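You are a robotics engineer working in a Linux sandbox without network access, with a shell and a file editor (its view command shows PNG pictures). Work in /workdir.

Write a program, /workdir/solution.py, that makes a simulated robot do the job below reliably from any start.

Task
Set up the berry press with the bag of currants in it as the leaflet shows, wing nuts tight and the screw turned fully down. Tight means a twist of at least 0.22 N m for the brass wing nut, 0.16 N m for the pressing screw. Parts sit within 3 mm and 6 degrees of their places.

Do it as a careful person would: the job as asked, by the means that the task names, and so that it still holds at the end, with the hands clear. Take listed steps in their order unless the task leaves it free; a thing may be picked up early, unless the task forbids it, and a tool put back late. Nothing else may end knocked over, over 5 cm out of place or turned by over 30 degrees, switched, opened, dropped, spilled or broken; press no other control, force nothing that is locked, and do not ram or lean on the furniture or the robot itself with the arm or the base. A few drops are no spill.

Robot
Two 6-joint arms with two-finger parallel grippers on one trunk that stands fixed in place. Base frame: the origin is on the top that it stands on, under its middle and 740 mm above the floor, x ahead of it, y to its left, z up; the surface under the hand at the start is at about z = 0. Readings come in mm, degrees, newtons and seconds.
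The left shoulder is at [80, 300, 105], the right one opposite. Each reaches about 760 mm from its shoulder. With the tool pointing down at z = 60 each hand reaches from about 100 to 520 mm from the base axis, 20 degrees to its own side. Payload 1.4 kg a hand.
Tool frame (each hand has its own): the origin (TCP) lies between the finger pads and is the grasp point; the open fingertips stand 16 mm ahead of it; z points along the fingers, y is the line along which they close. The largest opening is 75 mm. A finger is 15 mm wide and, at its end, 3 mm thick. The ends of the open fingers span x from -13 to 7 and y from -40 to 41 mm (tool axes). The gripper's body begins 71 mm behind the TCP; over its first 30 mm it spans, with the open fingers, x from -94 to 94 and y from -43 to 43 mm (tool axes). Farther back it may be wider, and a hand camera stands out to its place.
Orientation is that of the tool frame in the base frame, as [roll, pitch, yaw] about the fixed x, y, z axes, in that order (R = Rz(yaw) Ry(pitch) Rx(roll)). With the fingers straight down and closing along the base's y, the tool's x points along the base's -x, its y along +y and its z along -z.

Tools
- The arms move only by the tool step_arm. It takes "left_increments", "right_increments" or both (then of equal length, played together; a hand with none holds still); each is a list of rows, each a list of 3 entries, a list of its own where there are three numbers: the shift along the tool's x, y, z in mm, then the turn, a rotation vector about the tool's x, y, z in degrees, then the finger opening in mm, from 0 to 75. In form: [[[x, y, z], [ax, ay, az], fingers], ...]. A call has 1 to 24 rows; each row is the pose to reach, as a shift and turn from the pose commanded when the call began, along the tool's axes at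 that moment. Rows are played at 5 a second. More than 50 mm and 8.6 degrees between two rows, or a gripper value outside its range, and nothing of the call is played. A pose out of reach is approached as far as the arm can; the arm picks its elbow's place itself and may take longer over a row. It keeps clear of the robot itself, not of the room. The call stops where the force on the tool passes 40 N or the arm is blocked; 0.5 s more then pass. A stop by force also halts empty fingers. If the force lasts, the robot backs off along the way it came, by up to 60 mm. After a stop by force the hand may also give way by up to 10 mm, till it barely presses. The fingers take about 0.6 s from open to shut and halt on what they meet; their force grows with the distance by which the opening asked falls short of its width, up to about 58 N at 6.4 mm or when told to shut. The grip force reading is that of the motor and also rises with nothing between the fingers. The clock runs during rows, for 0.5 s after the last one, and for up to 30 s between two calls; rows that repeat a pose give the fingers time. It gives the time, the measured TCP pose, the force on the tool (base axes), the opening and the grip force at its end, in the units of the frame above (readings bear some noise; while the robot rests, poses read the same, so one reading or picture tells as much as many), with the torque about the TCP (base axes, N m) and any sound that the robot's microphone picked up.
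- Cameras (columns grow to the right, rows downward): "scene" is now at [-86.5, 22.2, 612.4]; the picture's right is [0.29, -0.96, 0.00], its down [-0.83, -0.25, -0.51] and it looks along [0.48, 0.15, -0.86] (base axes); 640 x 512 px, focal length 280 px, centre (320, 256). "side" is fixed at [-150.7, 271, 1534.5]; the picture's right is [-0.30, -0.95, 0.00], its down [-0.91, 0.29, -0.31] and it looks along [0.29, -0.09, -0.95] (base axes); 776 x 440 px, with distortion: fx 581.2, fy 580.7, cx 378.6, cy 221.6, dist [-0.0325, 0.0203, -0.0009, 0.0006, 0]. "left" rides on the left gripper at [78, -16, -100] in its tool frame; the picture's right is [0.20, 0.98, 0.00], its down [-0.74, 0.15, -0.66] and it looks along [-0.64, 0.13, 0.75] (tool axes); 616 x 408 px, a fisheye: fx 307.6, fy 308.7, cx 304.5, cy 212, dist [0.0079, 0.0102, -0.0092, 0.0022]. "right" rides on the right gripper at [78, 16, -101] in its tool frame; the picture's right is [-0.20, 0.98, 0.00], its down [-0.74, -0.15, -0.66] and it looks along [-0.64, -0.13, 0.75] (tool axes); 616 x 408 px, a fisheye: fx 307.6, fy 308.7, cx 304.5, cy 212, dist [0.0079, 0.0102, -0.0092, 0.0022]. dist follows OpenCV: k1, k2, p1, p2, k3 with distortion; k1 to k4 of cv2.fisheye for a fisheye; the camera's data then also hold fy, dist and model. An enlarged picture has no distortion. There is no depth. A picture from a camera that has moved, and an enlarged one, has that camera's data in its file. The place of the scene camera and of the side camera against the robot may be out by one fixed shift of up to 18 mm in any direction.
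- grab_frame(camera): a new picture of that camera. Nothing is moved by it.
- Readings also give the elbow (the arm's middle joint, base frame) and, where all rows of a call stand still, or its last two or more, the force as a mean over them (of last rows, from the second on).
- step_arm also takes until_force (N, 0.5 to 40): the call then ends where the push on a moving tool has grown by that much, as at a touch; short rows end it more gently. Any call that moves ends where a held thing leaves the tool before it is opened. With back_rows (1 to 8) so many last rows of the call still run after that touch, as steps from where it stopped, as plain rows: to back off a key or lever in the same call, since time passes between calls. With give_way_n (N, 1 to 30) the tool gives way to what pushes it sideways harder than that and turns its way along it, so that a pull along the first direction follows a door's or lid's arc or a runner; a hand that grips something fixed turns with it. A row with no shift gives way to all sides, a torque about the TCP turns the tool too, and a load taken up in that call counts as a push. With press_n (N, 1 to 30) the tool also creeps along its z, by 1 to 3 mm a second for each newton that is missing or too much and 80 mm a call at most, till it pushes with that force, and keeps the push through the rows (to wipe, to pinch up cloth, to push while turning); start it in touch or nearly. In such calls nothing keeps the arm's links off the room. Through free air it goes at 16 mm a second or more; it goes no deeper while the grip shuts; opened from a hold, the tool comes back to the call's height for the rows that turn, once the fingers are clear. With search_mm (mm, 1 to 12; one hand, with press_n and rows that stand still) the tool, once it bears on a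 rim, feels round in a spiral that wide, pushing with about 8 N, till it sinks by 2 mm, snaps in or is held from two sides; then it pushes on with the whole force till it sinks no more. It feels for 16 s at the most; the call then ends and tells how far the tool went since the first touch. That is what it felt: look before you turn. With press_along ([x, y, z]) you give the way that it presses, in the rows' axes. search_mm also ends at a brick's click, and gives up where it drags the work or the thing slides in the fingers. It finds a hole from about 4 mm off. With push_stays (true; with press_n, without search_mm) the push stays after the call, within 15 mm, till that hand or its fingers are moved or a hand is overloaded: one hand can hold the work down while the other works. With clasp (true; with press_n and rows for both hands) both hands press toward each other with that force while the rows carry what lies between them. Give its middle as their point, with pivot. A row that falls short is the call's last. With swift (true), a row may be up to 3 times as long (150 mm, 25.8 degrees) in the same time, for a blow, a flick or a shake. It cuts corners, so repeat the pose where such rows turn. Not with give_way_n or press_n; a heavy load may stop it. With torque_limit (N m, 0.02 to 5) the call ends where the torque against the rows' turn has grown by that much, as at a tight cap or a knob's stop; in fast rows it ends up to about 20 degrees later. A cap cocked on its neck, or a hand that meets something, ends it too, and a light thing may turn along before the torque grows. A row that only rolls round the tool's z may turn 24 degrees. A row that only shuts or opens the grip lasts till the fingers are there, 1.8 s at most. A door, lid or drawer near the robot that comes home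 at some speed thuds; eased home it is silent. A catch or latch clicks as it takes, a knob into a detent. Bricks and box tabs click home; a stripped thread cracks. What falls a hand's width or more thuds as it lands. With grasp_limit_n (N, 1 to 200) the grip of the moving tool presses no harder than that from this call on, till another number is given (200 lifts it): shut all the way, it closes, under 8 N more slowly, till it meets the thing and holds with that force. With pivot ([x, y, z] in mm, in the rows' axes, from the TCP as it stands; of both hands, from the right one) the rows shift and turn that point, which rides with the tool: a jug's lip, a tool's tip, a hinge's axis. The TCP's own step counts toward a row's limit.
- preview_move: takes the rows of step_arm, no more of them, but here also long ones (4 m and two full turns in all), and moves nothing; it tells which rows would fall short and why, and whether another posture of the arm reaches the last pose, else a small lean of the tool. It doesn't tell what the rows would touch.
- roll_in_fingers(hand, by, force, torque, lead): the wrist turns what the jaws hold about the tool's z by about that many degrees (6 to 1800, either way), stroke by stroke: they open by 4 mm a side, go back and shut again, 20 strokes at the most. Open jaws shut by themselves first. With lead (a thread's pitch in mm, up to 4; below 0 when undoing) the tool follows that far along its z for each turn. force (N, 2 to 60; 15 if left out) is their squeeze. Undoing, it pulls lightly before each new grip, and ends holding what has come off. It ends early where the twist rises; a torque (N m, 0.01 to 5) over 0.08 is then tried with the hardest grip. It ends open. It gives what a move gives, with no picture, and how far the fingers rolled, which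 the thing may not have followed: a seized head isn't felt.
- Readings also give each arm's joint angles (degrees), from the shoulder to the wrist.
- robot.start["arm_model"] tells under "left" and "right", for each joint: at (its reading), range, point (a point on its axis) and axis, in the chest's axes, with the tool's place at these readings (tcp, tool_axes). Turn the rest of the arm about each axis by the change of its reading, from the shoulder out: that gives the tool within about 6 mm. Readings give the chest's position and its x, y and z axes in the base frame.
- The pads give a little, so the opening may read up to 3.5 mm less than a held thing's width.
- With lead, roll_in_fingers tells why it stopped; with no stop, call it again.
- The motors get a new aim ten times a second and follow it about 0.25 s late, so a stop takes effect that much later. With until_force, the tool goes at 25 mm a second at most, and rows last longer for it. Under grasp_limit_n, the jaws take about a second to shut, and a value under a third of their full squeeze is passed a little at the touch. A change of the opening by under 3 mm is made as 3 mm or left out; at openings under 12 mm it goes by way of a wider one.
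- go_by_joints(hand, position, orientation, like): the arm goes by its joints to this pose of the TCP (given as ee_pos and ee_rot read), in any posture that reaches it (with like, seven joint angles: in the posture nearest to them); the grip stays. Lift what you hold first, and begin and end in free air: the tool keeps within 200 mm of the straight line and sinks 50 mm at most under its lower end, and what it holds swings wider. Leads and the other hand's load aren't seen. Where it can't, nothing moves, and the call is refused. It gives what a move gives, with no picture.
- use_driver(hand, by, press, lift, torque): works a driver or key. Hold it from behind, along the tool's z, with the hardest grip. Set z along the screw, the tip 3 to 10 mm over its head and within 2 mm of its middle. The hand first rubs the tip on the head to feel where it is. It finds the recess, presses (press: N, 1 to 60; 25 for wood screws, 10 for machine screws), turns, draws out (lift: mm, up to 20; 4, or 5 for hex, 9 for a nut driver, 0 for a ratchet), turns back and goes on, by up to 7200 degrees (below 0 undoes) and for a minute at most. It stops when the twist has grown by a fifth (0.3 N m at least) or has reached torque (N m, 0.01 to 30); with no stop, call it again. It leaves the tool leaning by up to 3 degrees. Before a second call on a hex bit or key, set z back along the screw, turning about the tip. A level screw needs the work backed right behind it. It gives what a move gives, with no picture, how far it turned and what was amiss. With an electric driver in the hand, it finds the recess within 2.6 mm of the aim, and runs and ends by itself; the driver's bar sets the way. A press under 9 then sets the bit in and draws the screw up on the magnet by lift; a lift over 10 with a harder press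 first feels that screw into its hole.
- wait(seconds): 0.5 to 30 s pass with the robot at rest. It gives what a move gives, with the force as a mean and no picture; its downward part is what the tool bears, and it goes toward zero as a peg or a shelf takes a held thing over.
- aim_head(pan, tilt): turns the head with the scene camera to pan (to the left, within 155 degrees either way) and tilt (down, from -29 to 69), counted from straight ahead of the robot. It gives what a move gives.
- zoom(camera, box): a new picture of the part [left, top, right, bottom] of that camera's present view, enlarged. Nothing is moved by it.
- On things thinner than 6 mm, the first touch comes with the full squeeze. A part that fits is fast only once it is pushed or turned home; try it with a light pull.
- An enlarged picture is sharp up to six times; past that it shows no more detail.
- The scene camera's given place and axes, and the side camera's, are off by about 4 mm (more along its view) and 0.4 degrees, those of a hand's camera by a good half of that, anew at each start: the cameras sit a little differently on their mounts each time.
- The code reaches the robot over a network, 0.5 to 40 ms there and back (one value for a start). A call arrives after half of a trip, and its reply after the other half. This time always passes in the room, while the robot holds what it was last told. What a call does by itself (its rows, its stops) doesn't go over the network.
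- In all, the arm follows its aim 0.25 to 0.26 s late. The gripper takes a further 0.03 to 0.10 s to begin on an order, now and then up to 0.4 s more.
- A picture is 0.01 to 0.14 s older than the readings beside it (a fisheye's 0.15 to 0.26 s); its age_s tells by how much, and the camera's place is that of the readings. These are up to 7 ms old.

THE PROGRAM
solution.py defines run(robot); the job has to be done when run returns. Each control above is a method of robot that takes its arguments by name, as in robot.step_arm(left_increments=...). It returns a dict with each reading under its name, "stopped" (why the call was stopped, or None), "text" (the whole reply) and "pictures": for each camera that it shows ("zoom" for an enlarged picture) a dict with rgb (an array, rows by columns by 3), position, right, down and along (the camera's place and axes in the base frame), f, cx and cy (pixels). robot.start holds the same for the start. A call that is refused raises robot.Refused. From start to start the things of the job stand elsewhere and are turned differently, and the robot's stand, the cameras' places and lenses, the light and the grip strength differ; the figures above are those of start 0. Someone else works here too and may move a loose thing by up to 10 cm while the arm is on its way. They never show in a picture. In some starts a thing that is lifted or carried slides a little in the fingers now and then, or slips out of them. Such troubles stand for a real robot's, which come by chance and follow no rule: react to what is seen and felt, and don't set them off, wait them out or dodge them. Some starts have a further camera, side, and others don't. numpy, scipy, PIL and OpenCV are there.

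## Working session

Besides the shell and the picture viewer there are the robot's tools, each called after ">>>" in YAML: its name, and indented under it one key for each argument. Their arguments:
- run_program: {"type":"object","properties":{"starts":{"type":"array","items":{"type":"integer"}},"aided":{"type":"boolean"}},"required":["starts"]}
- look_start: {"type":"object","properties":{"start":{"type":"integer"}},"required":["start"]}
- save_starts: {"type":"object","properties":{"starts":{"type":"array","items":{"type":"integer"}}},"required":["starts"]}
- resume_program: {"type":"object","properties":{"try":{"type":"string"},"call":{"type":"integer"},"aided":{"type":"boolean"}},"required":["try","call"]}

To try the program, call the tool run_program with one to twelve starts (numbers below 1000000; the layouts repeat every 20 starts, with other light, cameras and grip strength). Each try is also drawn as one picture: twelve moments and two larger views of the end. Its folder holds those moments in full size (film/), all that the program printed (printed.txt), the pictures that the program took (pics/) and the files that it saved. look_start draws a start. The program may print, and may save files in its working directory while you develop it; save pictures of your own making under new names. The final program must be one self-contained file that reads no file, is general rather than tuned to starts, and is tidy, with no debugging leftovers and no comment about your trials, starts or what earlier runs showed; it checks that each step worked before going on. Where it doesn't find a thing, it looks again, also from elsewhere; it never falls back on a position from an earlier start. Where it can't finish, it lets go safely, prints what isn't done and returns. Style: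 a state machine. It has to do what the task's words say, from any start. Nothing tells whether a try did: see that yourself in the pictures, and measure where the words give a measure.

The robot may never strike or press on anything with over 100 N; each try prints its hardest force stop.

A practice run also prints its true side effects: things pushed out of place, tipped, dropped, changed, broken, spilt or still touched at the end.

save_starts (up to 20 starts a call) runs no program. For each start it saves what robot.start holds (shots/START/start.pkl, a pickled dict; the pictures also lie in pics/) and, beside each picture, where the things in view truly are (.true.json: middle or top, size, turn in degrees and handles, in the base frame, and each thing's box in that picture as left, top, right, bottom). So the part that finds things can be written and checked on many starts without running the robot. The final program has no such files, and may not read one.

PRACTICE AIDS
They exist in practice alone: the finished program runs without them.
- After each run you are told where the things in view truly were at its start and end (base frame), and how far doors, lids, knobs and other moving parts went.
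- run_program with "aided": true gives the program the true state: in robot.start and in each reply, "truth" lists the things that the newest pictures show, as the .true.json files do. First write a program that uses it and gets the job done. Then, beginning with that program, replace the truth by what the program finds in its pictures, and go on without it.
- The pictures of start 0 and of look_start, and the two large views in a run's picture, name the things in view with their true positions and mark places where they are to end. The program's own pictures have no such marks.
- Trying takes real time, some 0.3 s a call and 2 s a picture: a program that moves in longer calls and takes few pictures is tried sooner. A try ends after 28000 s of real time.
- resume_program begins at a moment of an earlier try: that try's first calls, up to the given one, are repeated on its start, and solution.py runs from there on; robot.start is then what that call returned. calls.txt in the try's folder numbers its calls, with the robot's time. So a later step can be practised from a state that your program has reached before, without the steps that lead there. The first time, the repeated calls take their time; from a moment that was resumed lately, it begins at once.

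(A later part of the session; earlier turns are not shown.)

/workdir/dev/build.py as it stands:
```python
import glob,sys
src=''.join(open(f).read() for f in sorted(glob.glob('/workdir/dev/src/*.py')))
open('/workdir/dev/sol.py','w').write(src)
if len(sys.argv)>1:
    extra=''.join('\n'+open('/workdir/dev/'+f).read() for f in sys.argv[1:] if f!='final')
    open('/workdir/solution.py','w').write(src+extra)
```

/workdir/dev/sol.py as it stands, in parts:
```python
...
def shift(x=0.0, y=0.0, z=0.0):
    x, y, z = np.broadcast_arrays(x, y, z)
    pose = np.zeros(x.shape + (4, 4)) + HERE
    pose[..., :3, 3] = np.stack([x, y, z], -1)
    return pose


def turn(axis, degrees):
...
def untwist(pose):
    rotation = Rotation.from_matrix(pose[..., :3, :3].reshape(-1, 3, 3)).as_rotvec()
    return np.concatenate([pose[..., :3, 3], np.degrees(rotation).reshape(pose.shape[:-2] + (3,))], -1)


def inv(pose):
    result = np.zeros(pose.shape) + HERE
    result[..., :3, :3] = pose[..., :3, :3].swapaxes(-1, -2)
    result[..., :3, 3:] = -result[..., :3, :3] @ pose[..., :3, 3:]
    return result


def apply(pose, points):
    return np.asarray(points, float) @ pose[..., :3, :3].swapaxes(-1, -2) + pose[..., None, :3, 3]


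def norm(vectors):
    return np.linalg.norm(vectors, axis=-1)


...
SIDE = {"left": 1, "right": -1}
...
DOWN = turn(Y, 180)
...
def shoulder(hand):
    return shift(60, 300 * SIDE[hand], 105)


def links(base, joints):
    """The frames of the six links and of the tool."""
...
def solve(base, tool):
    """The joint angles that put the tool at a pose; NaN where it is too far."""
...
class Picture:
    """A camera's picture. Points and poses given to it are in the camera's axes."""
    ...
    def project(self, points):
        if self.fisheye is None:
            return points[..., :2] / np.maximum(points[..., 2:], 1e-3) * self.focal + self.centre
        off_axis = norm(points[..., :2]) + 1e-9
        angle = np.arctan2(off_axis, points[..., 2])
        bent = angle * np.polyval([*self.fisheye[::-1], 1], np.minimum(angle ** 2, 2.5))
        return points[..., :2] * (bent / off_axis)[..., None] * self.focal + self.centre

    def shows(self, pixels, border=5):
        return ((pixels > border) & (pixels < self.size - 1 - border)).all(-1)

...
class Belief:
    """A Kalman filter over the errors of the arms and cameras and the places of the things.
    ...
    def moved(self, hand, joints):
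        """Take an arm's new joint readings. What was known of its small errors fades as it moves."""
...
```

View /workdir/m.png

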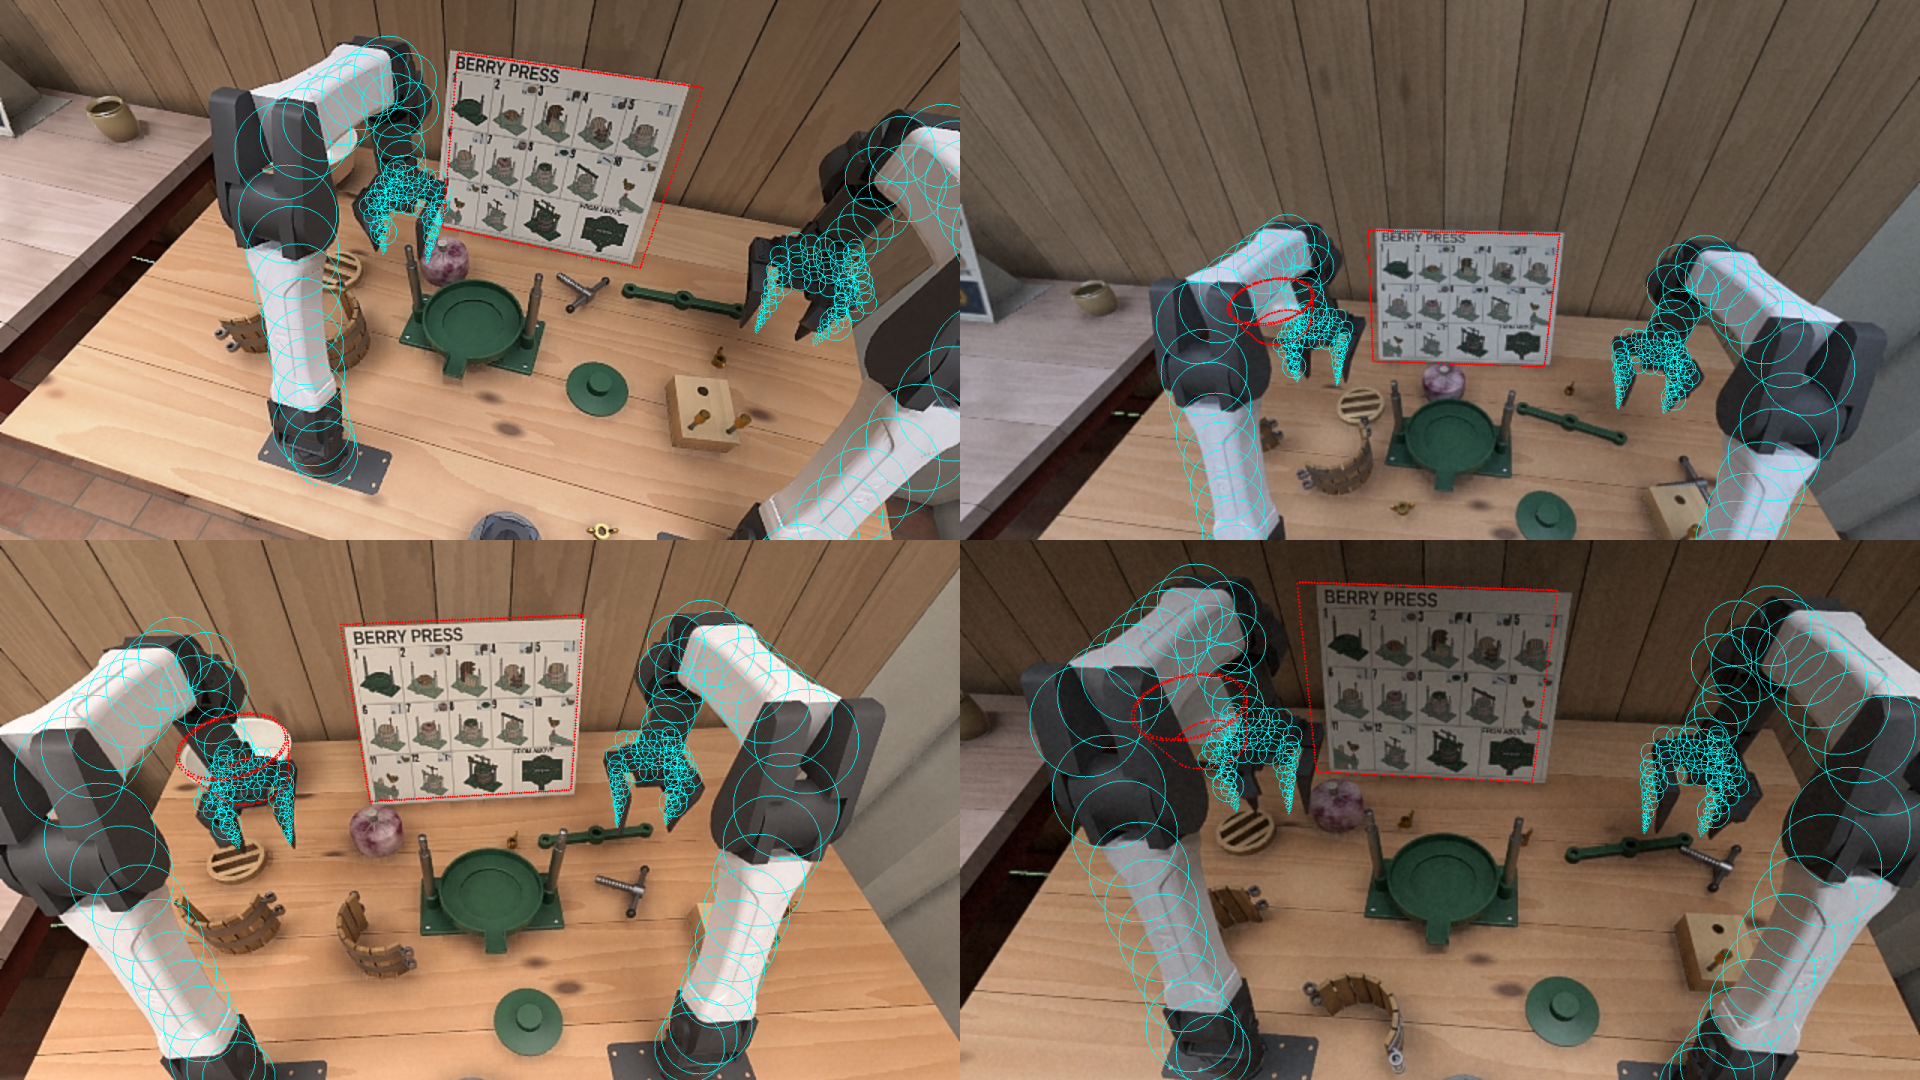

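```bash
cd /workdir/dev/src
cat > f_rig.py <<'E'

# ---------------------------------------------------------------------------------- the robot

ROW_SHIFT, ROW_TURN, ROWS_PER_CALL = 48, 8.3, 24
WIDE_OPEN = 75


class Rig:
    """The robot's controls. Every reply's readings go to the belief."""

    def __init__(self, robot, belief):
        self.robot, self.belief = robot, belief
        self.reply, self.read, self.gap = None, {}, {}
        self.asked_gap = dict.fromkeys(SIDE, WIDE_OPEN)
        self.take(robot.start)
        self.view = Picture(robot.start["pictures"]["scene"])

    def take(self, reply):
        self.reply = reply
        for hand in SIDE:
            pose = shift(*reply[hand + "_ee_pos"])
            pose[:3, :3] = Rotation.from_euler("xyz", reply[hand + "_ee_rot"], degrees=True).as_matrix()
            self.read[hand], self.gap[hand] = pose, reply[hand + "_finger_gap"]
            joints = solve(shoulder(hand), pose)
            if np.isfinite(joints).all():
                self.belief.moved(hand, joints)
        return reply

    def force(self, hand):
        return np.array(self.reply[hand + "_ft_force"])

    def rows(self, hand, poses):
        gap = float(self.asked_gap[hand])
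        return [[row[:3], row[3:], gap] for row in untwist(inv(self.read[hand]) @ poses).tolist()]

    def play(self, hand, poses, **options):
        """Play tool poses, given as the readings would give them. Returns why it stopped, or None."""
        for first in range(0, len(poses), ROWS_PER_CALL):
            rows = self.rows(hand, poses[first:first + ROWS_PER_CALL])
            if norm(rows[0][0]) > 49.5 or norm(rows[0][1]) > 8.5:
                return "lagging behind"
            if self.take(self.robot.step_arm(**{hand + "_increments": rows}, **options))["stopped"]:
                return self.reply["stopped"]
        return None

    def steps(self, hand, waypoints, stride):
        """Tool poses along straight lines in joint space, from the present joints through the waypoints."""
        poses = []
        for start, end in itertools.pairwise([self.belief.joints[hand], *waypoints]):
            fine = links(shoulder(hand), np.linspace(start, end, 60))[-1]
            moves = untwist(inv(fine[:-1]) @ fine[1:])
            rows = np.r_[0, np.cumsum(np.maximum(norm(moves[:, :3]) / stride, norm(moves[:, 3:]) / ROW_TURN) + 1e-9)]
            shares = np.interp(np.linspace(0, rows[-1], int(1.1 * rows[-1]) + 2)[1:], rows, np.linspace(0, 1, 60))
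            poses.append(links(shoulder(hand), start + shares[:, None] * (end - start))[-1])
        return np.concatenate(poses)

    def travel(self, hand, waypoints, stride=ROW_SHIFT, **options):
        return self.play(hand, self.steps(hand, waypoints, stride), **options)

    def grip(self, hand, gap, rows=1, **options):
        self.asked_gap[hand] = gap
        self.play(hand, np.array([self.read[hand]] * rows), **options)
        return self.gap[hand]

    def picture(self, camera):
        return Picture(self.robot.grab_frame(camera=camera)["pictures"][camera])

    def close_up(self, point, radius):
        """An enlarged picture of the scene camera round a point. The head turns there if need be."""
        def frame():
            eye = inv(self.belief.eye("scene", self.view))
            centre = apply(eye, [point])[0]
            pixels = self.view.project(centre + radius * np.vstack([np.eye(3), -np.eye(3)]))
            return pixels.min(0), pixels.max(0)

        if not self.view.shows(np.array(frame()), 0).all():
            ray = np.array(point) - (0, 0, self.view.stated[2, 3])
            pan, tilt = np.degrees([np.arctan2(ray[1], ray[0] + 80), np.arctan2(-ray[2], norm(ray[:2]) + 80)])
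            self.take(self.robot.aim_head(pan=float(pan), tilt=float(min(tilt, 66))))
            self.view = self.picture("scene")
        low, high = frame()
        size = self.view.size * np.clip(((high - low) / self.view.size).max(), 1 / 6, 1)
        corner = np.clip((low + high - size) / 2, 0, self.view.size - size)
        return Picture(self.robot.zoom(camera="scene", box=[*corner.tolist(), *(corner + size).tolist()])["pictures"]["zoom"])

E
cd ..; cat > x_collect.py <<'E'
import pickle,time
def run(robot):
    t0=time.time(); b=Belief(); rig=Rig(robot,b); log=[]
    for h in SIDE:
        T=rig.read[h]; ups=[shift(z=z-T[2,3])@T@turn(Y,l) for z,l in((165,6),(260,34))]
        w=[solve(shoulder(h),U) for U in ups]; print(h,b.joints[h].round(),[x.round() for x in w])
        park=np.array([120*SIDE[h],35,85,70,0,0.])
        print(rig.travel(h,w+[park]),rig.reply['time'],rig.read[h][:3,3])
    def keep(tag,p):
        d={k:v for k,v in p.__dict__.items()}; log.append((tag,d,dict(b.joints)))
    rig.view=rig.picture('scene'); keep('full',rig.view)
    for y in (-600,-300,0,300,600):
        for x in (190,490): keep(('tile',x,y),rig.close_up((x,y,20),230)); print(x,y,rig.reply['time'],rig.reply['head pan, tilt'],rig.view.stated[:3,3])
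        if abs(y)==300: keep(('foot',y),rig.close_up((60,y,0),130))
    keep('far',rig.close_up((680,0,60),420))
    log.append(('truth',rig.reply.get('truth'),robot.start.get('truth')))
    pickle.dump(log,open('log.pkl','wb')); print(time.time()-t0)
E
python3 build.py x_collect.py; python3 -c "
from sol import *
h='left';T=shift(399,297,124)@DOWN
for z,l in((165,6),(260,34)): print(solve(shoulder(h),shift(z=z-T[2,3])@T@turn(Y,l)), (T@turn(Y,l))[:3,2])
print([f[:3,3].round() for f in links(shoulder(h),np.array([120,35,85,70,0,0.]))])"
```

```text
[-4.29557752e-01  3.38646224e+01  5.25579895e+01  9.95772207e+01
 -4.49005956e-02  4.27204677e-01] [-0.10452846  0.         -0.9945219 ]
[-0.36690602         nan         nan         nan -0.20517028  0.30418018] [-0.5591929   0.         -0.82903757]
[array([ 60., 300., 105.]), array([ 50., 317., 105.]), array([-26., 448., 321.]), array([-147.,  658.,  251.]), array([-140.,  647.,  178.]), array([-140.,  647.,  178.]), array([-104.,  585.,   22.])]
```

```bash
cd /workdir/dev; sed -i 's/T@turn(Y,l) for/T@turn(Y,-l) for/; s/35,85,70,0,0\./15,80,45,0,0./' x_collect.py; python3 build.py x_collect.py; python3 -c "
from sol import *
h='left';T=shift(399,297,124)@DOWN
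for z,l in((165,6),(260,34)): print(solve(shoulder(h),shift(z=z-T[2,3])@T@turn(Y,-l)))
print([f[:3,3].round() for f in links(shoulder(h),np.array([120,15,80,45,0,0.]))])
import pickle
for s in range(20):
    st=pickle.load(open(f'../shots/{s}/start.pkl','rb')); print(s,[(st[h+'_ee_pos'],st[h+'_ee_rot']) for h in SIDE if abs(st[h+'_ee_pos'][0]-399)>5 or abs(st[h+'_ee_pos'][2]-128)>12])
"
```

```text
[-4.70429181e-01  2.03284861e+01  7.05991280e+01  8.30725867e+01
  4.91726929e-02  4.67852236e-01]
[-0.60846262 -0.75032796 77.42659929 69.32522648  0.34024358  0.5044443 ]
[array([ 60., 300., 105.]), array([ 50., 317., 105.]), array([ 16., 376., 360.]), array([-109.,  592.,  398.]), array([-133.,  634.,  342.]), array([-133.,  634.,  342.]), array([-169.,  697.,  186.])]
0 []
1 []
2 []
3 []
4 []
5 []
6 [([183.5, 528.3, 121.5], [179.8, -0.4, -179.8])]
7 [([159.4, -539.0, 130.6], [-179.7, 0.1, 179.7])]
8 []
9 [([399.7, 297.9, 114.4], [-179.8, 0.5, -179.7])]
10 [([170.8, -535.3, 130.8], [-179.5, -0.3, 179.8])]
11 [([213.1, -514.1, 132.1], [-179.5, -0.2, 179.6])]
12 []
13 []
14 []
15 []
16 []
17 [([167.0, 536.8, 132.9], [179.5, -0.3, -179.7])]
18 []
19 [([400.0, 297.2, 113.0], [-179.7, 0.5, -179.9])]
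```

```bash
cd /workdir/dev; python3 - <<'E'
s=open('x_collect.py').read()
a=s.index('        T=rig.read[h]'); b=s.index('        park=')
s=s[:a]+"        w=[b.joints[h]-(0,30,0,0,0,0)]\n"+s[b:]
s=s.replace('15,80,45,0,0.','0,70,60,0,0.')
open('x_collect.py','w').write(s)
E
python3 build.py x_collect.py; python3 -c "
from sol import *
print([f[:3,3].round() for f in links(shoulder('left'),np.array([120,0,70,60,0,0.]))])"
```

```text
[array([ 60., 300., 105.]), array([ 50., 317., 105.]), array([ 50., 317., 369.]), array([-55., 499., 509.]), array([-83., 548., 462.]), array([-83., 548., 462.]), array([-133.,  634.,  321.])]
```

>>> run_program:
  starts: [0,1,2,3,4,6,7,8,10,13,15,17]

```text
start 0: the program ran to its end; ended at 18 s after 24 calls; force stops 0; side effects: none; picture: runs/006_start0/film.png
truly, at the start (base frame, mm): wooden drain grid middle [413.0, 452.0, 8.0], turned -98.0 degrees; stave basket half middle [258.0, 351.0, 45.0], turned 93.0 degrees; stave basket half middle [253.0, 495.0, 45.0], turned 85.0 degrees; brass-headed pin middle [248.0, -223.0, 47.0], turned -80.0 degrees; brass-headed pin middle [258.0, -279.0, 47.0], turned -80.0 degrees; tied bag of currants middle [484.0, 250.0, 37.0], turned 4.0 degrees; green pressing disc middle [298.0, -83.0, 14.0], turned 94.0 degrees; green yoke middle [535.0, -211.0, 9.0], turned -88.0 degrees; brass wing nut middle [68.0, -123.0, 11.0], turned 105.0 degrees; brass wing nut middle [414.0, -279.0, 11.0], turned 6.0 degrees; pressing screw middle [510.0, -7.0, 10.0], turned -31.0 degrees; pin holder middle [291.0, -245.0, 20.0], turned -80.0 degrees; berry press leaflet middle [703.0, 104.0, 133.0], turned -90.0 degrees
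truly, at the end (base frame, mm): wooden drain grid middle [413.0, 452.0, 8.0], turned -98.0 degrees; stave basket half middle [258.0, 351.0, 45.0], turned 93.0 degrees; stave basket half middle [253.0, 495.0, 45.0], turned 85.0 degrees; brass-headed pin middle [248.0, -223.0, 47.0], turned -80.0 degrees; brass-headed pin middle [258.0, -279.0, 47.0], turned -80.0 degrees; tied bag of currants middle [484.0, 250.0, 37.0], turned 4.0 degrees; green pressing disc middle [298.0, -83.0, 14.0], turned 94.0 degrees; green yoke middle [535.0, -211.0, 9.0], turned -88.0 degrees; brass wing nut middle [68.0, -123.0, 11.0], turned 105.0 degrees; brass wing nut middle [414.0, -279.0, 11.0], turned 6.0 degrees; pressing screw middle [510.0, -7.0, 10.0], turned -31.0 degrees
None 4.8 [-131.9  632.1  319.9]
None 9.6 [-132.1 -633.   319.7]
190 -600 11.7 [-65.8, 39.9] [-119.2  -91.1  643.1]
490 -600 11.7 [-65.8, 39.9] [-119.2  -91.1  643.1]
190 -300 11.7 [-65.8, 39.9] [-119.2  -91.1  643.1]
490 -300 11.7 [-65.8, 39.9] [-119.2  -91.1  643.1]
190 0 13.7 [0.0, 66.1] [-9.280e+01 -1.000e-01  6.043e+02]
490 0 13.7 [0.0, 66.1] [-9.280e+01 -1.000e-01  6.043e+02]
190 300 13.7 [0.0, 66.1] [-9.280e+01 -1.000e-01  6.043e+02]
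490 300 13.7 [0.0, 66.1] [-9.280e+01 -1.000e-01  6.043e+02]
190 600 15.8 [65.8, 39.6] [-118.9   91.3  643.7]
490 600 15.8 [65.8, 39.6] [-118.9   91.3  643.7]
29.996878385543823

start 1: the program ran to its end; ended at 18 s after 26 calls; force stops 0; side effects: none; picture: runs/006_start1/film.png
truly, at the start (base frame, mm): wooden drain grid middle [420.0, 304.0, 8.0], turned 31.0 degrees; stave basket half middle [144.0, 147.0, 45.0], turned 106.0 degrees; stave basket half middle [402.0, 134.0, 45.0], turned -75.0 degrees; brass-headed pin middle [223.0, -505.0, 47.0], turned -54.0 degrees; brass-headed pin middle [256.0, -550.0, 47.0], turned -54.0 degrees; tied bag of currants middle [443.0, -2.0, 37.0], turned 99.0 degrees; green pressing disc middle [216.0, -331.0, 14.0], turned -101.0 degrees; green yoke middle [412.0, -374.0, 9.0], turned -76.0 degrees; brass wing nut middle [184.0, -67.0, 11.0], turned -86.0 degrees; brass wing nut middle [144.0, -160.0, 11.0], turned -130.0 degrees; pressing screw middle [208.0, -235.0, 11.0], turned 177.0 degrees; berry press leaflet middle [627.0, -193.0, 133.0], turned -92.0 degrees; pin holder middle [270.0, -505.0, 20.0], turned -54.0 degrees; must basin middle [640.0, 380.0, 43.0], turned -90.0 degrees
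truly, at the end (base frame, mm): wooden drain grid middle [420.0, 304.0, 8.0], turned 31.0 degrees; stave basket half middle [144.0, 147.0, 45.0], turned 106.0 degrees; stave basket half middle [402.0, 134.0, 45.0], turned -75.0 degrees; brass-headed pin middle [223.0, -505.0, 47.0], turned -54.0 degrees; brass-headed pin middle [256.0, -550.0, 47.0], turned -54.0 degrees; tied bag of currants middle [443.0, -2.0, 37.0], turned 99.0 degrees; green pressing disc middle [216.0, -331.0, 14.0], turned -101.0 degrees; green yoke middle [412.0, -374.0, 9.0], turned -76.0 degrees; brass wing nut middle [184.0, -67.0, 11.0], turned -86.0 degrees; brass wing nut middle [144.0, -160.0, 11.0], turned -130.0 degrees; pressing screw middle [208.0, -235.0, 11.0], turned 177.0 degrees
None 4.8 [-132.1  635.1  322.7]
None 9.5 [-130.  -634.2  319.1]
190 -600 11.1 [-65.7, 39.7] [-118.9  -91.2  643.4]
490 -600 11.1 [-65.7, 39.7] [-118.9  -91.2  643.4]
190 -300 12.4 [-48.0, 55.2] [-104.6  -61.7  618.6]
490 -300 12.4 [-48.0, 55.2] [-104.6  -61.7  618.6]
190 0 12.4 [-48.0, 55.2] [-104.6  -61.7  618.6]
490 0 14.2 [0.1, 46.4] [-6.660e+01  1.000e-01  6.321e+02]
190 300 14.2 [0.1, 46.4] [-6.660e+01  1.000e-01  6.321e+02]
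490 300 14.2 [0.1, 46.4] [-6.660e+01  1.000e-01  6.321e+02]
190 600 16.0 [64.9, 58.6] [-126.8   70.9  613.8]
490 600 16.0 [64.9, 58.6] [-126.8   70.9  613.8]
26.380677700042725

start 2: the program ran to its end; ended at 18 s after 24 calls; force stops 0; side effects: none; picture: runs/006_start2/film.png
truly, at the start (base frame, mm): wooden drain grid middle [334.0, 645.0, 8.0], turned 158.0 degrees; stave basket half middle [243.0, 478.0, 45.0], turned 40.0 degrees; stave basket half middle [166.0, 630.0, 45.0], turned 80.0 degrees; brass-headed pin middle [240.0, -79.0, 47.0], turned -97.0 degrees; brass-headed pin middle [233.0, -134.0, 47.0], turned -97.0 degrees; tied bag of currants middle [518.0, 316.0, 37.0], turned -81.0 degrees; green pressing disc middle [288.0, 42.0, 14.0], turned -19.0 degrees; green yoke middle [418.0, -200.0, 9.0], turned -99.0 degrees; brass wing nut middle [558.0, 195.0, 11.0], turned 147.0 degrees; brass wing nut middle [554.0, -49.0, 11.0], turned -153.0 degrees; pressing screw middle [238.0, -254.0, 10.0], turned 8.0 degrees; pin holder middle [275.0, -111.0, 20.0], turned -97.0 degrees; berry press leaflet middle [716.0, 249.0, 133.0], turned -90.0 degrees
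truly, at the end (base frame, mm): wooden drain grid middle [334.0, 645.0, 8.0], turned 158.0 degrees; stave basket half middle [243.0, 478.0, 45.0], turned 40.0 degrees; stave basket half middle [166.0, 630.0, 45.0], turned 80.0 degrees; brass-headed pin middle [240.0, -79.0, 47.0], turned -97.0 degrees; brass-headed pin middle [233.0, -134.0, 47.0], turned -97.0 degrees; tied bag of currants middle [518.0, 316.0, 37.0], turned -81.0 degrees; green pressing disc middle [288.0, 42.0, 14.0], turned -19.0 degrees; green yoke middle [418.0, -200.0, 9.0], turned -99.0 degrees; brass wing nut middle [558.0, 195.0, 11.0], turned 147.0 degrees; brass wing nut middle [554.0, -49.0, 11.0], turned -153.0 degrees; pressing screw middle [238.0, -254.0, 10.0], turned 8.0 degrees
None 4.8 [-129.6  634.8  319.8]
None 9.5 [-131.3 -633.8  320.8]
190 -600 11.6 [-65.8, 40.3] [-119.3  -90.7  642.4]
490 -600 11.6 [-65.8, 40.3] [-119.3  -90.7  642.4]
190 -300 11.6 [-65.8, 40.3] [-119.3  -90.7  642.4]
490 -300 11.6 [-65.8, 40.3] [-119.3  -90.7  642.4]
190 0 13.7 [-0.1, 65.9] [-9.260e+01 -1.000e-01  6.045e+02]
490 0 13.7 [-0.1, 65.9] [-9.260e+01 -1.000e-01  6.045e+02]
190 300 13.7 [-0.1, 65.9] [-9.260e+01 -1.000e-01  6.045e+02]
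490 300 13.7 [-0.1, 65.9] [-9.260e+01 -1.000e-01  6.045e+02]
190 600 15.7 [65.8, 39.4] [-118.9   91.4  644. ]
490 600 15.7 [65.8, 39.4] [-118.9   91.4  644. ]
28.26164937019348

start 3: the program ran to its end; ended at 18 s after 24 calls; force stops 0; side effects: none; picture: runs/006_start3/film.png
truly, at the start (base frame, mm): wooden drain grid middle [427.0, 254.0, 8.0], turned -73.0 degrees; stave basket half middle [264.0, 232.0, 45.0], turned 56.0 degrees; stave basket half middle [321.0, 458.0, 45.0], turned -28.0 degrees; brass-headed pin middle [192.0, -333.0, 47.0], turned -81.0 degrees; brass-headed pin middle [201.0, -388.0, 47.0], turned -81.0 degrees; tied bag of currants middle [499.0, 80.0, 37.0], turned 71.0 degrees; green pressing disc middle [219.0, -129.0, 14.0], turned -80.0 degrees; green yoke middle [434.0, -194.0, 9.0], turned -106.0 degrees; brass wing nut middle [530.0, -205.0, 11.0], turned -25.0 degrees; brass wing nut middle [207.0, 119.0, 11.0], turned -75.0 degrees; pressing screw middle [308.0, -379.0, 10.0], turned 11.0 degrees; pin holder middle [234.0, -354.0, 20.0], turned -81.0 degrees; berry press leaflet middle [694.0, 48.0, 133.0], turned -86.0 degrees; must basin middle [690.0, 530.0, 43.0], turned -90.0 degrees
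truly, at the end (base frame, mm): wooden drain grid middle [427.0, 254.0, 8.0], turned -73.0 degrees; stave basket half middle [264.0, 232.0, 45.0], turned 56.0 degrees; stave basket half middle [321.0, 458.0, 45.0], turned -28.0 degrees; brass-headed pin middle [192.0, -333.0, 47.0], turned -81.0 degrees; brass-headed pin middle [201.0, -388.0, 47.0], turned -81.0 degrees; tied bag of currants middle [499.0, 80.0, 37.0], turned 71.0 degrees; green pressing disc middle [219.0, -129.0, 14.0], turned -80.0 degrees; green yoke middle [434.0, -194.0, 9.0], turned -106.0 degrees; brass wing nut middle [530.0, -205.0, 11.0], turned -25.0 degrees; brass wing nut middle [207.0, 119.0, 11.0], turned -75.0 degrees; pressing screw middle [308.0, -379.0, 10.0], turned 11.0 degrees
None 4.8 [-134.   632.5  319.7]
None 9.5 [-132.2 -634.3  322. ]
190 -600 11.5 [-65.8, 40.8] [-119.4  -90.3  641.5]
490 -600 11.5 [-65.8, 40.8] [-119.4  -90.3  641.5]
190 -300 11.5 [-65.8, 40.8] [-119.4  -90.3  641.5]
490 -300 11.5 [-65.8, 40.8] [-119.4  -90.3  641.5]
190 0 13.6 [0.1, 66.0] [-9.280e+01  1.000e-01  6.043e+02]
490 0 13.6 [0.1, 66.0] [-9.280e+01  1.000e-01  6.043e+02]
190 300 13.6 [0.1, 66.0] [-9.280e+01  1.000e-01  6.043e+02]
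490 300 13.6 [0.1, 66.0] [-9.280e+01  1.000e-01  6.043e+02]
190 600 15.8 [65.8, 39.4] [-118.9   91.4  643.9]
490 600 15.8 [65.8, 39.4] [-118.9   91.4  643.9]
30.313687324523926

start 4: the program ran to its end; ended at 17 s after 24 calls; force stops 0; side effects: none; picture: runs/006_start4/film.png
truly, at the start (base frame, mm): wooden drain grid middle [487.0, 546.0, 8.0], turned 178.0 degrees; stave basket half middle [221.0, 305.0, 45.0], turned 9.0 degrees; stave basket half middle [365.0, 442.0, 45.0], turned 2.0 degrees; brass-headed pin middle [371.0, -158.0, 47.0], turned -111.0 degrees; brass-headed pin middle [351.0, -210.0, 47.0], turned -111.0 degrees; tied bag of currants middle [511.0, 346.0, 37.0], turned 52.0 degrees; green pressing disc middle [130.0, 93.0, 14.0], turned -10.0 degrees; green yoke middle [537.0, -138.0, 9.0], turned 97.0 degrees; brass wing nut middle [474.0, 124.0, 11.0], turned 55.0 degrees; brass wing nut middle [504.0, 198.0, 11.0], turned -128.0 degrees; pressing screw middle [275.0, -49.0, 10.0], turned -175.0 degrees; pin holder middle [396.0, -197.0, 20.0], turned -111.0 degrees; berry press leaflet middle [699.0, 200.0, 133.0], turned -90.0 degrees
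truly, at the end (base frame, mm): wooden drain grid middle [487.0, 546.0, 8.0], turned 178.0 degrees; stave basket half middle [221.0, 305.0, 45.0], turned 9.0 degrees; stave basket half middle [365.0, 442.0, 45.0], turned 2.0 degrees; brass-headed pin middle [371.0, -158.0, 47.0], turned -111.0 degrees; brass-headed pin middle [351.0, -210.0, 47.0], turned -111.0 degrees; tied bag of currants middle [511.0, 346.0, 37.0], turned 52.0 degrees; green pressing disc middle [130.0, 93.0, 14.0], turned -10.0 degrees; green yoke middle [537.0, -138.0, 9.0], turned 97.0 degrees; brass wing nut middle [474.0, 124.0, 11.0], turned 55.0 degrees; brass wing nut middle [504.0, 198.0, 11.0], turned -128.0 degrees; pressing screw middle [275.0, -49.0, 10.0], turned -175.0 degrees
None 4.8 [-133.1  631.2  322.2]
None 9.5 [-132.  -629.9  320.4]
190 -600 11.4 [-65.7, 40.4] [-119.1  -90.6  642.2]
490 -600 11.4 [-65.7, 40.4] [-119.1  -90.6  642.2]
190 -300 11.4 [-65.7, 40.4] [-119.1  -90.6  642.2]
490 -300 11.4 [-65.7, 40.4] [-119.1  -90.6  642.2]
190 0 13.4 [0.0, 65.9] [-9.260e+01  1.000e-01  6.045e+02]
490 0 13.4 [0.0, 65.9] [-9.260e+01  1.000e-01  6.045e+02]
190 300 13.4 [0.0, 65.9] [-9.260e+01  1.000e-01  6.045e+02]
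490 300 13.4 [0.0, 65.9] [-9.260e+01  1.000e-01  6.045e+02]
190 600 15.3 [65.7, 39.6] [-118.8   91.3  643.7]
490 600 15.3 [65.7, 39.6] [-118.8   91.3  643.7]
21.258102893829346

start 6: the program ran to its end; ended at 17 s after 24 calls; force stops 0; side effects: none; picture: runs/006_start6/film.png
truly, at the start (base frame, mm): wooden drain grid middle [417.0, 479.0, 8.0], turned -50.0 degrees; stave basket half middle [170.0, 334.0, 45.0], turned -11.0 degrees; stave basket half middle [238.0, 521.0, 45.0], turned -115.0 degrees; brass-headed pin middle [182.0, -124.0, 47.0], turned -102.0 degrees; brass-headed pin middle [170.0, -179.0, 47.0], turned -102.0 degrees; tied bag of currants middle [482.0, 284.0, 37.0], turned 34.0 degrees; green pressing disc middle [133.0, 114.0, 14.0], turned 6.0 degrees; green yoke middle [525.0, 45.0, 9.0], turned -70.0 degrees; brass wing nut middle [343.0, -11.0, 11.0], turned 35.0 degrees; brass wing nut middle [277.0, -42.0, 11.0], turned 43.0 degrees; pressing screw middle [416.0, -229.0, 10.0], turned 94.0 degrees; pin holder middle [214.0, -160.0, 20.0], turned -102.0 degrees
truly, at the end (base frame, mm): wooden drain grid middle [417.0, 479.0, 8.0], turned -50.0 degrees; stave basket half middle [170.0, 334.0, 45.0], turned -11.0 degrees; stave basket half middle [238.0, 521.0, 45.0], turned -115.0 degrees; brass-headed pin middle [182.0, -124.0, 47.0], turned -102.0 degrees; brass-headed pin middle [170.0, -179.0, 47.0], turned -102.0 degrees; tied bag of currants middle [482.0, 284.0, 37.0], turned 34.0 degrees; green pressing disc middle [133.0, 114.0, 14.0], turned 6.0 degrees; green yoke middle [525.0, 45.0, 9.0], turned -70.0 degrees; brass wing nut middle [343.0, -11.0, 11.0], turned 35.0 degrees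; brass wing nut middle [277.0, -42.0, 11.0], turned 43.0 degrees; pressing screw middle [416.0, -229.0, 10.0], turned 94.0 degrees
None 4.6 [-132.7  633.1  321.4]
None 9.3 [-131.2 -632.4  320.2]
190 -600 11.3 [-65.9, 40.0] [-119.2  -91.   642.8]
490 -600 11.3 [-65.9, 40.0] [-119.2  -91.   642.8]
190 -300 11.3 [-65.9, 40.0] [-119.2  -91.   642.8]
490 -300 11.3 [-65.9, 40.0] [-119.2  -91.   642.8]
190 0 13.2 [0.0, 66.0] [-92.7   0.  604.3]
490 0 13.2 [0.0, 66.0] [-92.7   0.  604.3]
190 300 13.2 [0.0, 66.0] [-92.7   0.  604.3]
490 300 13.2 [0.0, 66.0] [-92.7   0.  604.3]
190 600 15.0 [65.6, 39.5] [-118.6   91.3  643.8]
490 600 15.0 [65.6, 39.5] [-118.6   91.3  643.8]
29.002610683441162

start 7: the program ran to its end; ended at 13 s after 20 calls; force stops 0; side effects: none; picture: runs/006_start7/film.png
truly, at the start (base frame, mm): wooden drain grid middle [501.0, -200.0, 8.0], turned 142.0 degrees; stave basket half middle [180.0, -154.0, 45.0], turned 121.0 degrees; stave basket half middle [262.0, 71.0, 45.0], turned 80.0 degrees; brass-headed pin middle [272.0, -610.0, 47.0], turned -99.0 degrees; brass-headed pin middle [263.0, -666.0, 47.0], turned -99.0 degrees; tied bag of currants middle [484.0, 195.0, 37.0], turned -147.0 degrees; green pressing disc middle [200.0, -389.0, 14.0], turned 31.0 degrees; green yoke middle [497.0, -670.0, 9.0], turned 135.0 degrees; brass wing nut middle [378.0, -465.0, 11.0], turned -103.0 degrees; brass wing nut middle [550.0, -373.0, 11.0], turned -142.0 degrees; pressing screw middle [96.0, -614.0, 10.0], turned -101.0 degrees; pin holder middle [305.0, -644.0, 20.0], turned -99.0 degrees; must basin middle [690.0, 230.0, 43.0], turned -90.0 degrees
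truly, at the end (base frame, mm): wooden drain grid middle [501.0, -200.0, 8.0], turned 142.0 degrees; stave basket half middle [180.0, -154.0, 45.0], turned 121.0 degrees; stave basket half middle [262.0, 71.0, 45.0], turned 80.0 degrees; brass-headed pin middle [263.0, -666.0, 47.0], turned -99.0 degrees; tied bag of currants middle [484.0, 195.0, 37.0], turned -147.0 degrees; green pressing disc middle [200.0, -389.0, 14.0], turned 31.0 degrees; green yoke middle [497.0, -670.0, 9.0], turned 135.0 degrees; brass wing nut middle [378.0, -465.0, 11.0], turned -103.0 degrees; brass wing nut middle [550.0, -373.0, 11.0], turned -142.0 degrees; pressing screw middle [96.0, -614.0, 10.0], turned -101.0 degrees
None 4.8 [-132.7  631.7  319.2]
None 9.4 [-133.9 -632.9  321.3]
190 -600 9.4 [-20.9, 53.4] [-80.5 -30.4 621.2]
490 -600 9.4 [-20.9, 53.4] [-80.5 -30.4 621.2]
190 -300 9.4 [-20.9, 53.4] [-80.5 -30.4 621.2]
490 -300 9.4 [-20.9, 53.4] [-80.5 -30.4 621.2]
190 0 9.4 [-20.9, 53.4] [-80.5 -30.4 621.2]
490 0 9.4 [-20.9, 53.4] [-80.5 -30.4 621.2]
190 300 11.3 [47.9, 54.2] [-103.5   62.5  620.1]
490 300 11.3 [47.9, 54.2] [-103.5   62.5  620.1]
190 600 11.3 [47.9, 54.2] [-103.5   62.5  620.1]
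490 600 11.3 [47.9, 54.2] [-103.5   62.5  620.1]
20.289575815200806

start 8: the program ran to its end; ended at 17 s after 24 calls; force stops 0; side effects: none; picture: runs/006_start8/film.png
truly, at the start (base frame, mm): wooden drain grid middle [337.0, 670.0, 8.0], turned -154.0 degrees; stave basket half middle [186.0, 283.0, 45.0], turned -21.0 degrees; stave basket half middle [135.0, 536.0, 45.0], turned -110.0 degrees; brass-headed pin middle [288.0, -124.0, 47.0], turned -118.0 degrees; brass-headed pin middle [262.0, -173.0, 47.0], turned -118.0 degrees; tied bag of currants middle [425.0, 478.0, 37.0], turned -101.0 degrees; green pressing disc middle [247.0, 53.0, 14.0], turned 152.0 degrees; green yoke middle [414.0, -119.0, 9.0], turned -89.0 degrees; brass wing nut middle [154.0, -79.0, 11.0], turned 145.0 degrees; brass wing nut middle [441.0, 85.0, 11.0], turned 136.0 degrees; pressing screw middle [548.0, 20.0, 10.0], turned -68.0 degrees; pin holder middle [309.0, -167.0, 20.0], turned -118.0 degrees; berry press leaflet middle [699.0, 250.0, 133.0], turned -90.0 degrees
truly, at the end (base frame, mm): wooden drain grid middle [337.0, 670.0, 8.0], turned -154.0 degrees; stave basket half middle [186.0, 283.0, 45.0], turned -21.0 degrees; stave basket half middle [135.0, 536.0, 45.0], turned -110.0 degrees; brass-headed pin middle [288.0, -124.0, 47.0], turned -118.0 degrees; brass-headed pin middle [262.0, -173.0, 47.0], turned -118.0 degrees; tied bag of currants middle [425.0, 478.0, 37.0], turned -101.0 degrees; green pressing disc middle [247.0, 53.0, 14.0], turned 152.0 degrees; green yoke middle [414.0, -119.0, 9.0], turned -89.0 degrees; brass wing nut middle [154.0, -79.0, 11.0], turned 145.0 degrees; brass wing nut middle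 [441.0, 85.0, 11.0], turned 136.0 degrees; pressing screw middle [548.0, 20.0, 10.0], turned -68.0 degrees
None 4.8 [-132.   632.7  319.2]
None 9.5 [-132.4 -633.8  322.5]
190 -600 11.6 [-65.8, 40.0] [-119.2  -91.1  643. ]
490 -600 11.6 [-65.8, 40.0] [-119.2  -91.1  643. ]
190 -300 11.6 [-65.8, 40.0] [-119.2  -91.1  643. ]
490 -300 11.6 [-65.8, 40.0] [-119.2  -91.1  643. ]
190 0 13.5 [0.1, 66.1] [-9.290e+01  1.000e-01  6.043e+02]
490 0 13.5 [0.1, 66.1] [-9.290e+01  1.000e-01  6.043e+02]
190 300 13.5 [0.1, 66.1] [-9.290e+01  1.000e-01  6.043e+02]
490 300 13.5 [0.1, 66.1] [-9.290e+01  1.000e-01  6.043e+02]
190 600 15.5 [65.9, 39.5] [-119.1   91.5  643.8]
490 600 15.5 [65.9, 39.5] [-119.1   91.5  643.8]
24.776031732559204

start 10: the program ran to its end; ended at 17 s after 24 calls; force stops 0; side effects: none; picture: runs/006_start10/film.png
truly, at the start (base frame, mm): wooden drain grid middle [342.0, 195.0, 8.0], turned 96.0 degrees; stave basket half middle [165.0, 72.0, 45.0], turned -33.0 degrees; stave basket half middle [260.0, 353.0, 45.0], turned 38.0 degrees; brass-headed pin middle [244.0, -353.0, 47.0], turned -107.0 degrees; brass-headed pin middle [228.0, -407.0, 47.0], turned -107.0 degrees; tied bag of currants middle [522.0, 116.0, 37.0], turned 1.0 degrees; green pressing disc middle [158.0, -104.0, 14.0], turned 32.0 degrees; green yoke middle [487.0, -424.0, 9.0], turned 73.0 degrees; brass wing nut middle [323.0, -516.0, 11.0], turned -129.0 degrees; brass wing nut middle [259.0, -274.0, 11.0], turned -137.0 degrees; pressing screw middle [300.0, -399.0, 49.0], turned -107.0 degrees; pin holder middle [273.0, -391.0, 20.0], turned -107.0 degrees; must basin middle [690.0, 430.0, 43.0], turned -90.0 degrees; berry press leaflet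 middle [691.0, -11.0, 133.0], turned -88.0 degrees
truly, at the end (base frame, mm): wooden drain grid middle [342.0, 195.0, 8.0], turned 96.0 degrees; stave basket half middle [165.0, 72.0, 45.0], turned -33.0 degrees; stave basket half middle [260.0, 353.0, 45.0], turned 38.0 degrees; brass-headed pin middle [244.0, -353.0, 47.0], turned -107.0 degrees; brass-headed pin middle [228.0, -407.0, 47.0], turned -107.0 degrees; tied bag of currants middle [522.0, 116.0, 37.0], turned 1.0 degrees; green pressing disc middle [158.0, -104.0, 14.0], turned 32.0 degrees; green yoke middle [487.0, -424.0, 9.0], turned 73.0 degrees; brass wing nut middle [323.0, -516.0, 11.0], turned -129.0 degrees; brass wing nut middle [259.0, -274.0, 11.0], turned -137.0 degrees; pressing screw middle [300.0, -399.0, 49.0], turned -107.0 degrees
None 4.8 [-133.1  632.4  321.1]
None 9.3 [-131.7 -631.7  321.1]
190 -600 11.0 [-65.7, 39.9] [-118.9  -91.   643.1]
490 -600 11.0 [-65.7, 39.9] [-118.9  -91.   643.1]
190 -300 11.0 [-65.7, 39.9] [-118.9  -91.   643.1]
490 -300 11.0 [-65.7, 39.9] [-118.9  -91.   643.1]
190 0 12.9 [0.0, 65.9] [-92.6   0.  604.5]
490 0 12.9 [0.0, 65.9] [-92.6   0.  604.5]
190 300 12.9 [0.0, 65.9] [-92.6   0.  604.5]
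490 300 12.9 [0.0, 65.9] [-92.6   0.  604.5]
190 600 14.8 [65.8, 39.5] [-118.9   91.3  643.8]
490 600 14.8 [65.8, 39.5] [-118.9   91.3  643.8]
20.669323682785034

start 13: the program ran to its end; ended at 17 s after 24 calls; force stops 0; side effects: none; picture: runs/006_start13/film.png
truly, at the start (base frame, mm): wooden drain grid middle [295.0, 347.0, 8.0], turned 167.0 degrees; stave basket half middle [314.0, 146.0, 45.0], turned -1.0 degrees; stave basket half middle [153.0, 85.0, 45.0], turned -5.0 degrees; brass-headed pin middle [158.0, -398.0, 47.0], turned -56.0 degrees; brass-headed pin middle [190.0, -445.0, 47.0], turned -56.0 degrees; tied bag of currants middle [439.0, 149.0, 37.0], turned -64.0 degrees; green pressing disc middle [485.0, -26.0, 14.0], turned -152.0 degrees; green yoke middle [534.0, -357.0, 9.0], turned -76.0 degrees; brass wing nut middle [253.0, -187.0, 11.0], turned -157.0 degrees; brass wing nut middle [448.0, -268.0, 11.0], turned 117.0 degrees; pressing screw middle [401.0, -528.0, 10.0], turned -158.0 degrees; pin holder middle [205.0, -400.0, 20.0], turned -56.0 degrees; must basin middle [690.0, 430.0, 43.0], turned -90.0 degrees; berry press leaflet middle [701.0, -14.0, 133.0], turned -93.0 degrees
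truly, at the end (base frame, mm): wooden drain grid middle [295.0, 347.0, 8.0], turned 167.0 degrees; stave basket half middle [314.0, 146.0, 45.0], turned -1.0 degrees; stave basket half middle [153.0, 85.0, 45.0], turned -5.0 degrees; brass-headed pin middle [158.0, -398.0, 47.0], turned -56.0 degrees; brass-headed pin middle [190.0, -445.0, 47.0], turned -56.0 degrees; tied bag of currants middle [439.0, 149.0, 37.0], turned -64.0 degrees; green pressing disc middle [485.0, -26.0, 14.0], turned -152.0 degrees; green yoke middle [534.0, -357.0, 9.0], turned -76.0 degrees; brass wing nut middle [253.0, -187.0, 11.0], turned -157.0 degrees; brass wing nut middle [448.0, -268.0, 11.0], turned 117.0 degrees; pressing screw middle [401.0, -528.0, 10.0], turned -158.0 degrees
None 4.8 [-129.7  632.1  319.8]
None 9.5 [-131.2 -632.9  320.9]
190 -600 11.2 [-65.8, 40.1] [-119.   -90.9  642.8]
490 -600 11.2 [-65.8, 40.1] [-119.   -90.9  642.8]
190 -300 11.2 [-65.8, 40.1] [-119.   -90.9  642.8]
490 -300 11.2 [-65.8, 40.1] [-119.   -90.9  642.8]
190 0 13.1 [0.1, 66.1] [-9.280e+01  1.000e-01  6.043e+02]
490 0 13.1 [0.1, 66.1] [-9.280e+01  1.000e-01  6.043e+02]
190 300 13.1 [0.1, 66.1] [-9.280e+01  1.000e-01  6.043e+02]
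490 300 13.1 [0.1, 66.1] [-9.280e+01  1.000e-01  6.043e+02]
190 600 15.0 [65.8, 39.5] [-118.9   91.5  643.9]
490 600 15.0 [65.8, 39.5] [-118.9   91.5  643.9]
23.144680500030518

start 15: the program ran to its end; ended at 14 s after 20 calls; force stops 0; side effects: none; picture: runs/006_start15/film.png
truly, at the start (base frame, mm): wooden drain grid middle [453.0, 297.0, 8.0], turned -113.0 degrees; stave basket half middle [134.0, -136.0, 45.0], turned 101.0 degrees; stave basket half middle [262.0, 251.0, 45.0], turned -27.0 degrees; brass-headed pin middle [153.0, -523.0, 47.0], turned -63.0 degrees; brass-headed pin middle [179.0, -573.0, 47.0], turned -63.0 degrees; tied bag of currants middle [448.0, 89.0, 37.0], turned -101.0 degrees; green pressing disc middle [276.0, -376.0, 14.0], turned 101.0 degrees; green yoke middle [460.0, -286.0, 9.0], turned 81.0 degrees; brass wing nut middle [545.0, -388.0, 11.0], turned -114.0 degrees; brass wing nut middle [502.0, -68.0, 11.0], turned 50.0 degrees; pressing screw middle [490.0, -479.0, 10.0], turned 9.0 degrees; must basin middle [690.0, 330.0, 43.0], turned -90.0 degrees; berry press leaflet middle [699.0, -176.0, 133.0], turned -88.0 degrees; pin holder middle [200.0, -531.0, 20.0], turned -63.0 degrees
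truly, at the end (base frame, mm): wooden drain grid middle [453.0, 297.0, 8.0], turned -113.0 degrees; stave basket half middle [134.0, -136.0, 45.0], turned 101.0 degrees; stave basket half middle [262.0, 251.0, 45.0], turned -27.0 degrees; brass-headed pin middle [153.0, -523.0, 47.0], turned -63.0 degrees; brass-headed pin middle [179.0, -573.0, 47.0], turned -63.0 degrees; tied bag of currants middle [448.0, 89.0, 37.0], turned -101.0 degrees; green pressing disc middle [276.0, -376.0, 14.0], turned 101.0 degrees; green yoke middle [460.0, -286.0, 9.0], turned 81.0 degrees; brass wing nut middle [545.0, -388.0, 11.0], turned -114.0 degrees; brass wing nut middle [502.0, -68.0, 11.0], turned 50.0 degrees; pressing screw middle [490.0, -479.0, 10.0], turned 9.0 degrees; pin holder middle [200.0, -531.0, 20.0], turned -63.0 degrees
None 4.8 [-133.6  630.7  320.1]
None 9.5 [-130.8 -634.6  317.5]
190 -600 9.5 [-12.8, 63.4] [-90.5 -15.7 607.4]
490 -600 9.5 [-12.8, 63.4] [-90.5 -15.7 607.4]
190 -300 9.5 [-12.8, 63.4] [-90.5 -15.7 607.4]
490 -300 9.5 [-12.8, 63.4] [-90.5 -15.7 607.4]
190 0 9.5 [-12.8, 63.4] [-90.5 -15.7 607.4]
490 0 9.5 [-12.8, 63.4] [-90.5 -15.7 607.4]
190 300 9.5 [-12.8, 63.4] [-90.5 -15.7 607.4]
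490 300 9.5 [-12.8, 63.4] [-90.5 -15.7 607.4]
190 600 11.8 [65.9, 39.7] [-119.1   91.4  643.5]
490 600 11.8 [65.9, 39.7] [-119.1   91.4  643.5]
17.754287242889404

start 17: the program ran to its end; ended at 17 s after 24 calls; force stops 0; side effects: none; picture: runs/006_start17/film.png
truly, at the start (base frame, mm): wooden drain grid middle [453.0, 608.0, 8.0], turned -165.0 degrees; stave basket half middle [257.0, 413.0, 45.0], turned -101.0 degrees; stave basket half middle [177.0, 573.0, 45.0], turned 31.0 degrees; brass-headed pin middle [281.0, -122.0, 47.0], turned -88.0 degrees; brass-headed pin middle [283.0, -178.0, 47.0], turned -88.0 degrees; tied bag of currants middle [513.0, 381.0, 37.0], turned -86.0 degrees; green pressing disc middle [144.0, 83.0, 14.0], turned 2.0 degrees; green yoke middle [478.0, 45.0, 9.0], turned -121.0 degrees; brass wing nut middle [324.0, -18.0, 11.0], turned 102.0 degrees; brass wing nut middle [335.0, -314.0, 11.0], turned -104.0 degrees; pressing screw middle [418.0, -190.0, 10.0], turned 106.0 degrees; pin holder middle [320.0, -149.0, 20.0], turned -88.0 degrees
truly, at the end (base frame, mm): wooden drain grid middle [453.0, 608.0, 8.0], turned -165.0 degrees; stave basket half middle [257.0, 413.0, 45.0], turned -101.0 degrees; stave basket half middle [177.0, 573.0, 45.0], turned 31.0 degrees; brass-headed pin middle [281.0, -122.0, 47.0], turned -88.0 degrees; brass-headed pin middle [283.0, -178.0, 47.0], turned -88.0 degrees; tied bag of currants middle [513.0, 381.0, 37.0], turned -86.0 degrees; green pressing disc middle [144.0, 83.0, 14.0], turned 2.0 degrees; green yoke middle [478.0, 45.0, 9.0], turned -121.0 degrees; brass wing nut middle [324.0, -18.0, 11.0], turned 102.0 degrees; brass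 wing nut middle [335.0, -314.0, 11.0], turned -104.0 degrees; pressing screw middle [418.0, -190.0, 10.0], turned 106.0 degrees
None 4.6 [-131.1  631.4  319. ]
None 9.3 [-133.7 -628.9  318.9]
190 -600 11.3 [-65.7, 39.8] [-118.9  -91.1  643.3]
490 -600 11.3 [-65.7, 39.8] [-118.9  -91.1  643.3]
190 -300 11.3 [-65.7, 39.8] [-118.9  -91.1  643.3]
490 -300 11.3 [-65.7, 39.8] [-118.9  -91.1  643.3]
190 0 13.3 [0.0, 66.0] [-92.7   0.  604.4]
490 0 13.3 [0.0, 66.0] [-92.7   0.  604.4]
190 300 13.3 [0.0, 66.0] [-92.7   0.  604.4]
490 300 13.3 [0.0, 66.0] [-92.7   0.  604.4]
190 600 15.2 [65.8, 39.5] [-118.9   91.3  643.8]
490 600 15.2 [65.8, 39.5] [-118.9   91.3  643.8]
20.803678512573242
```

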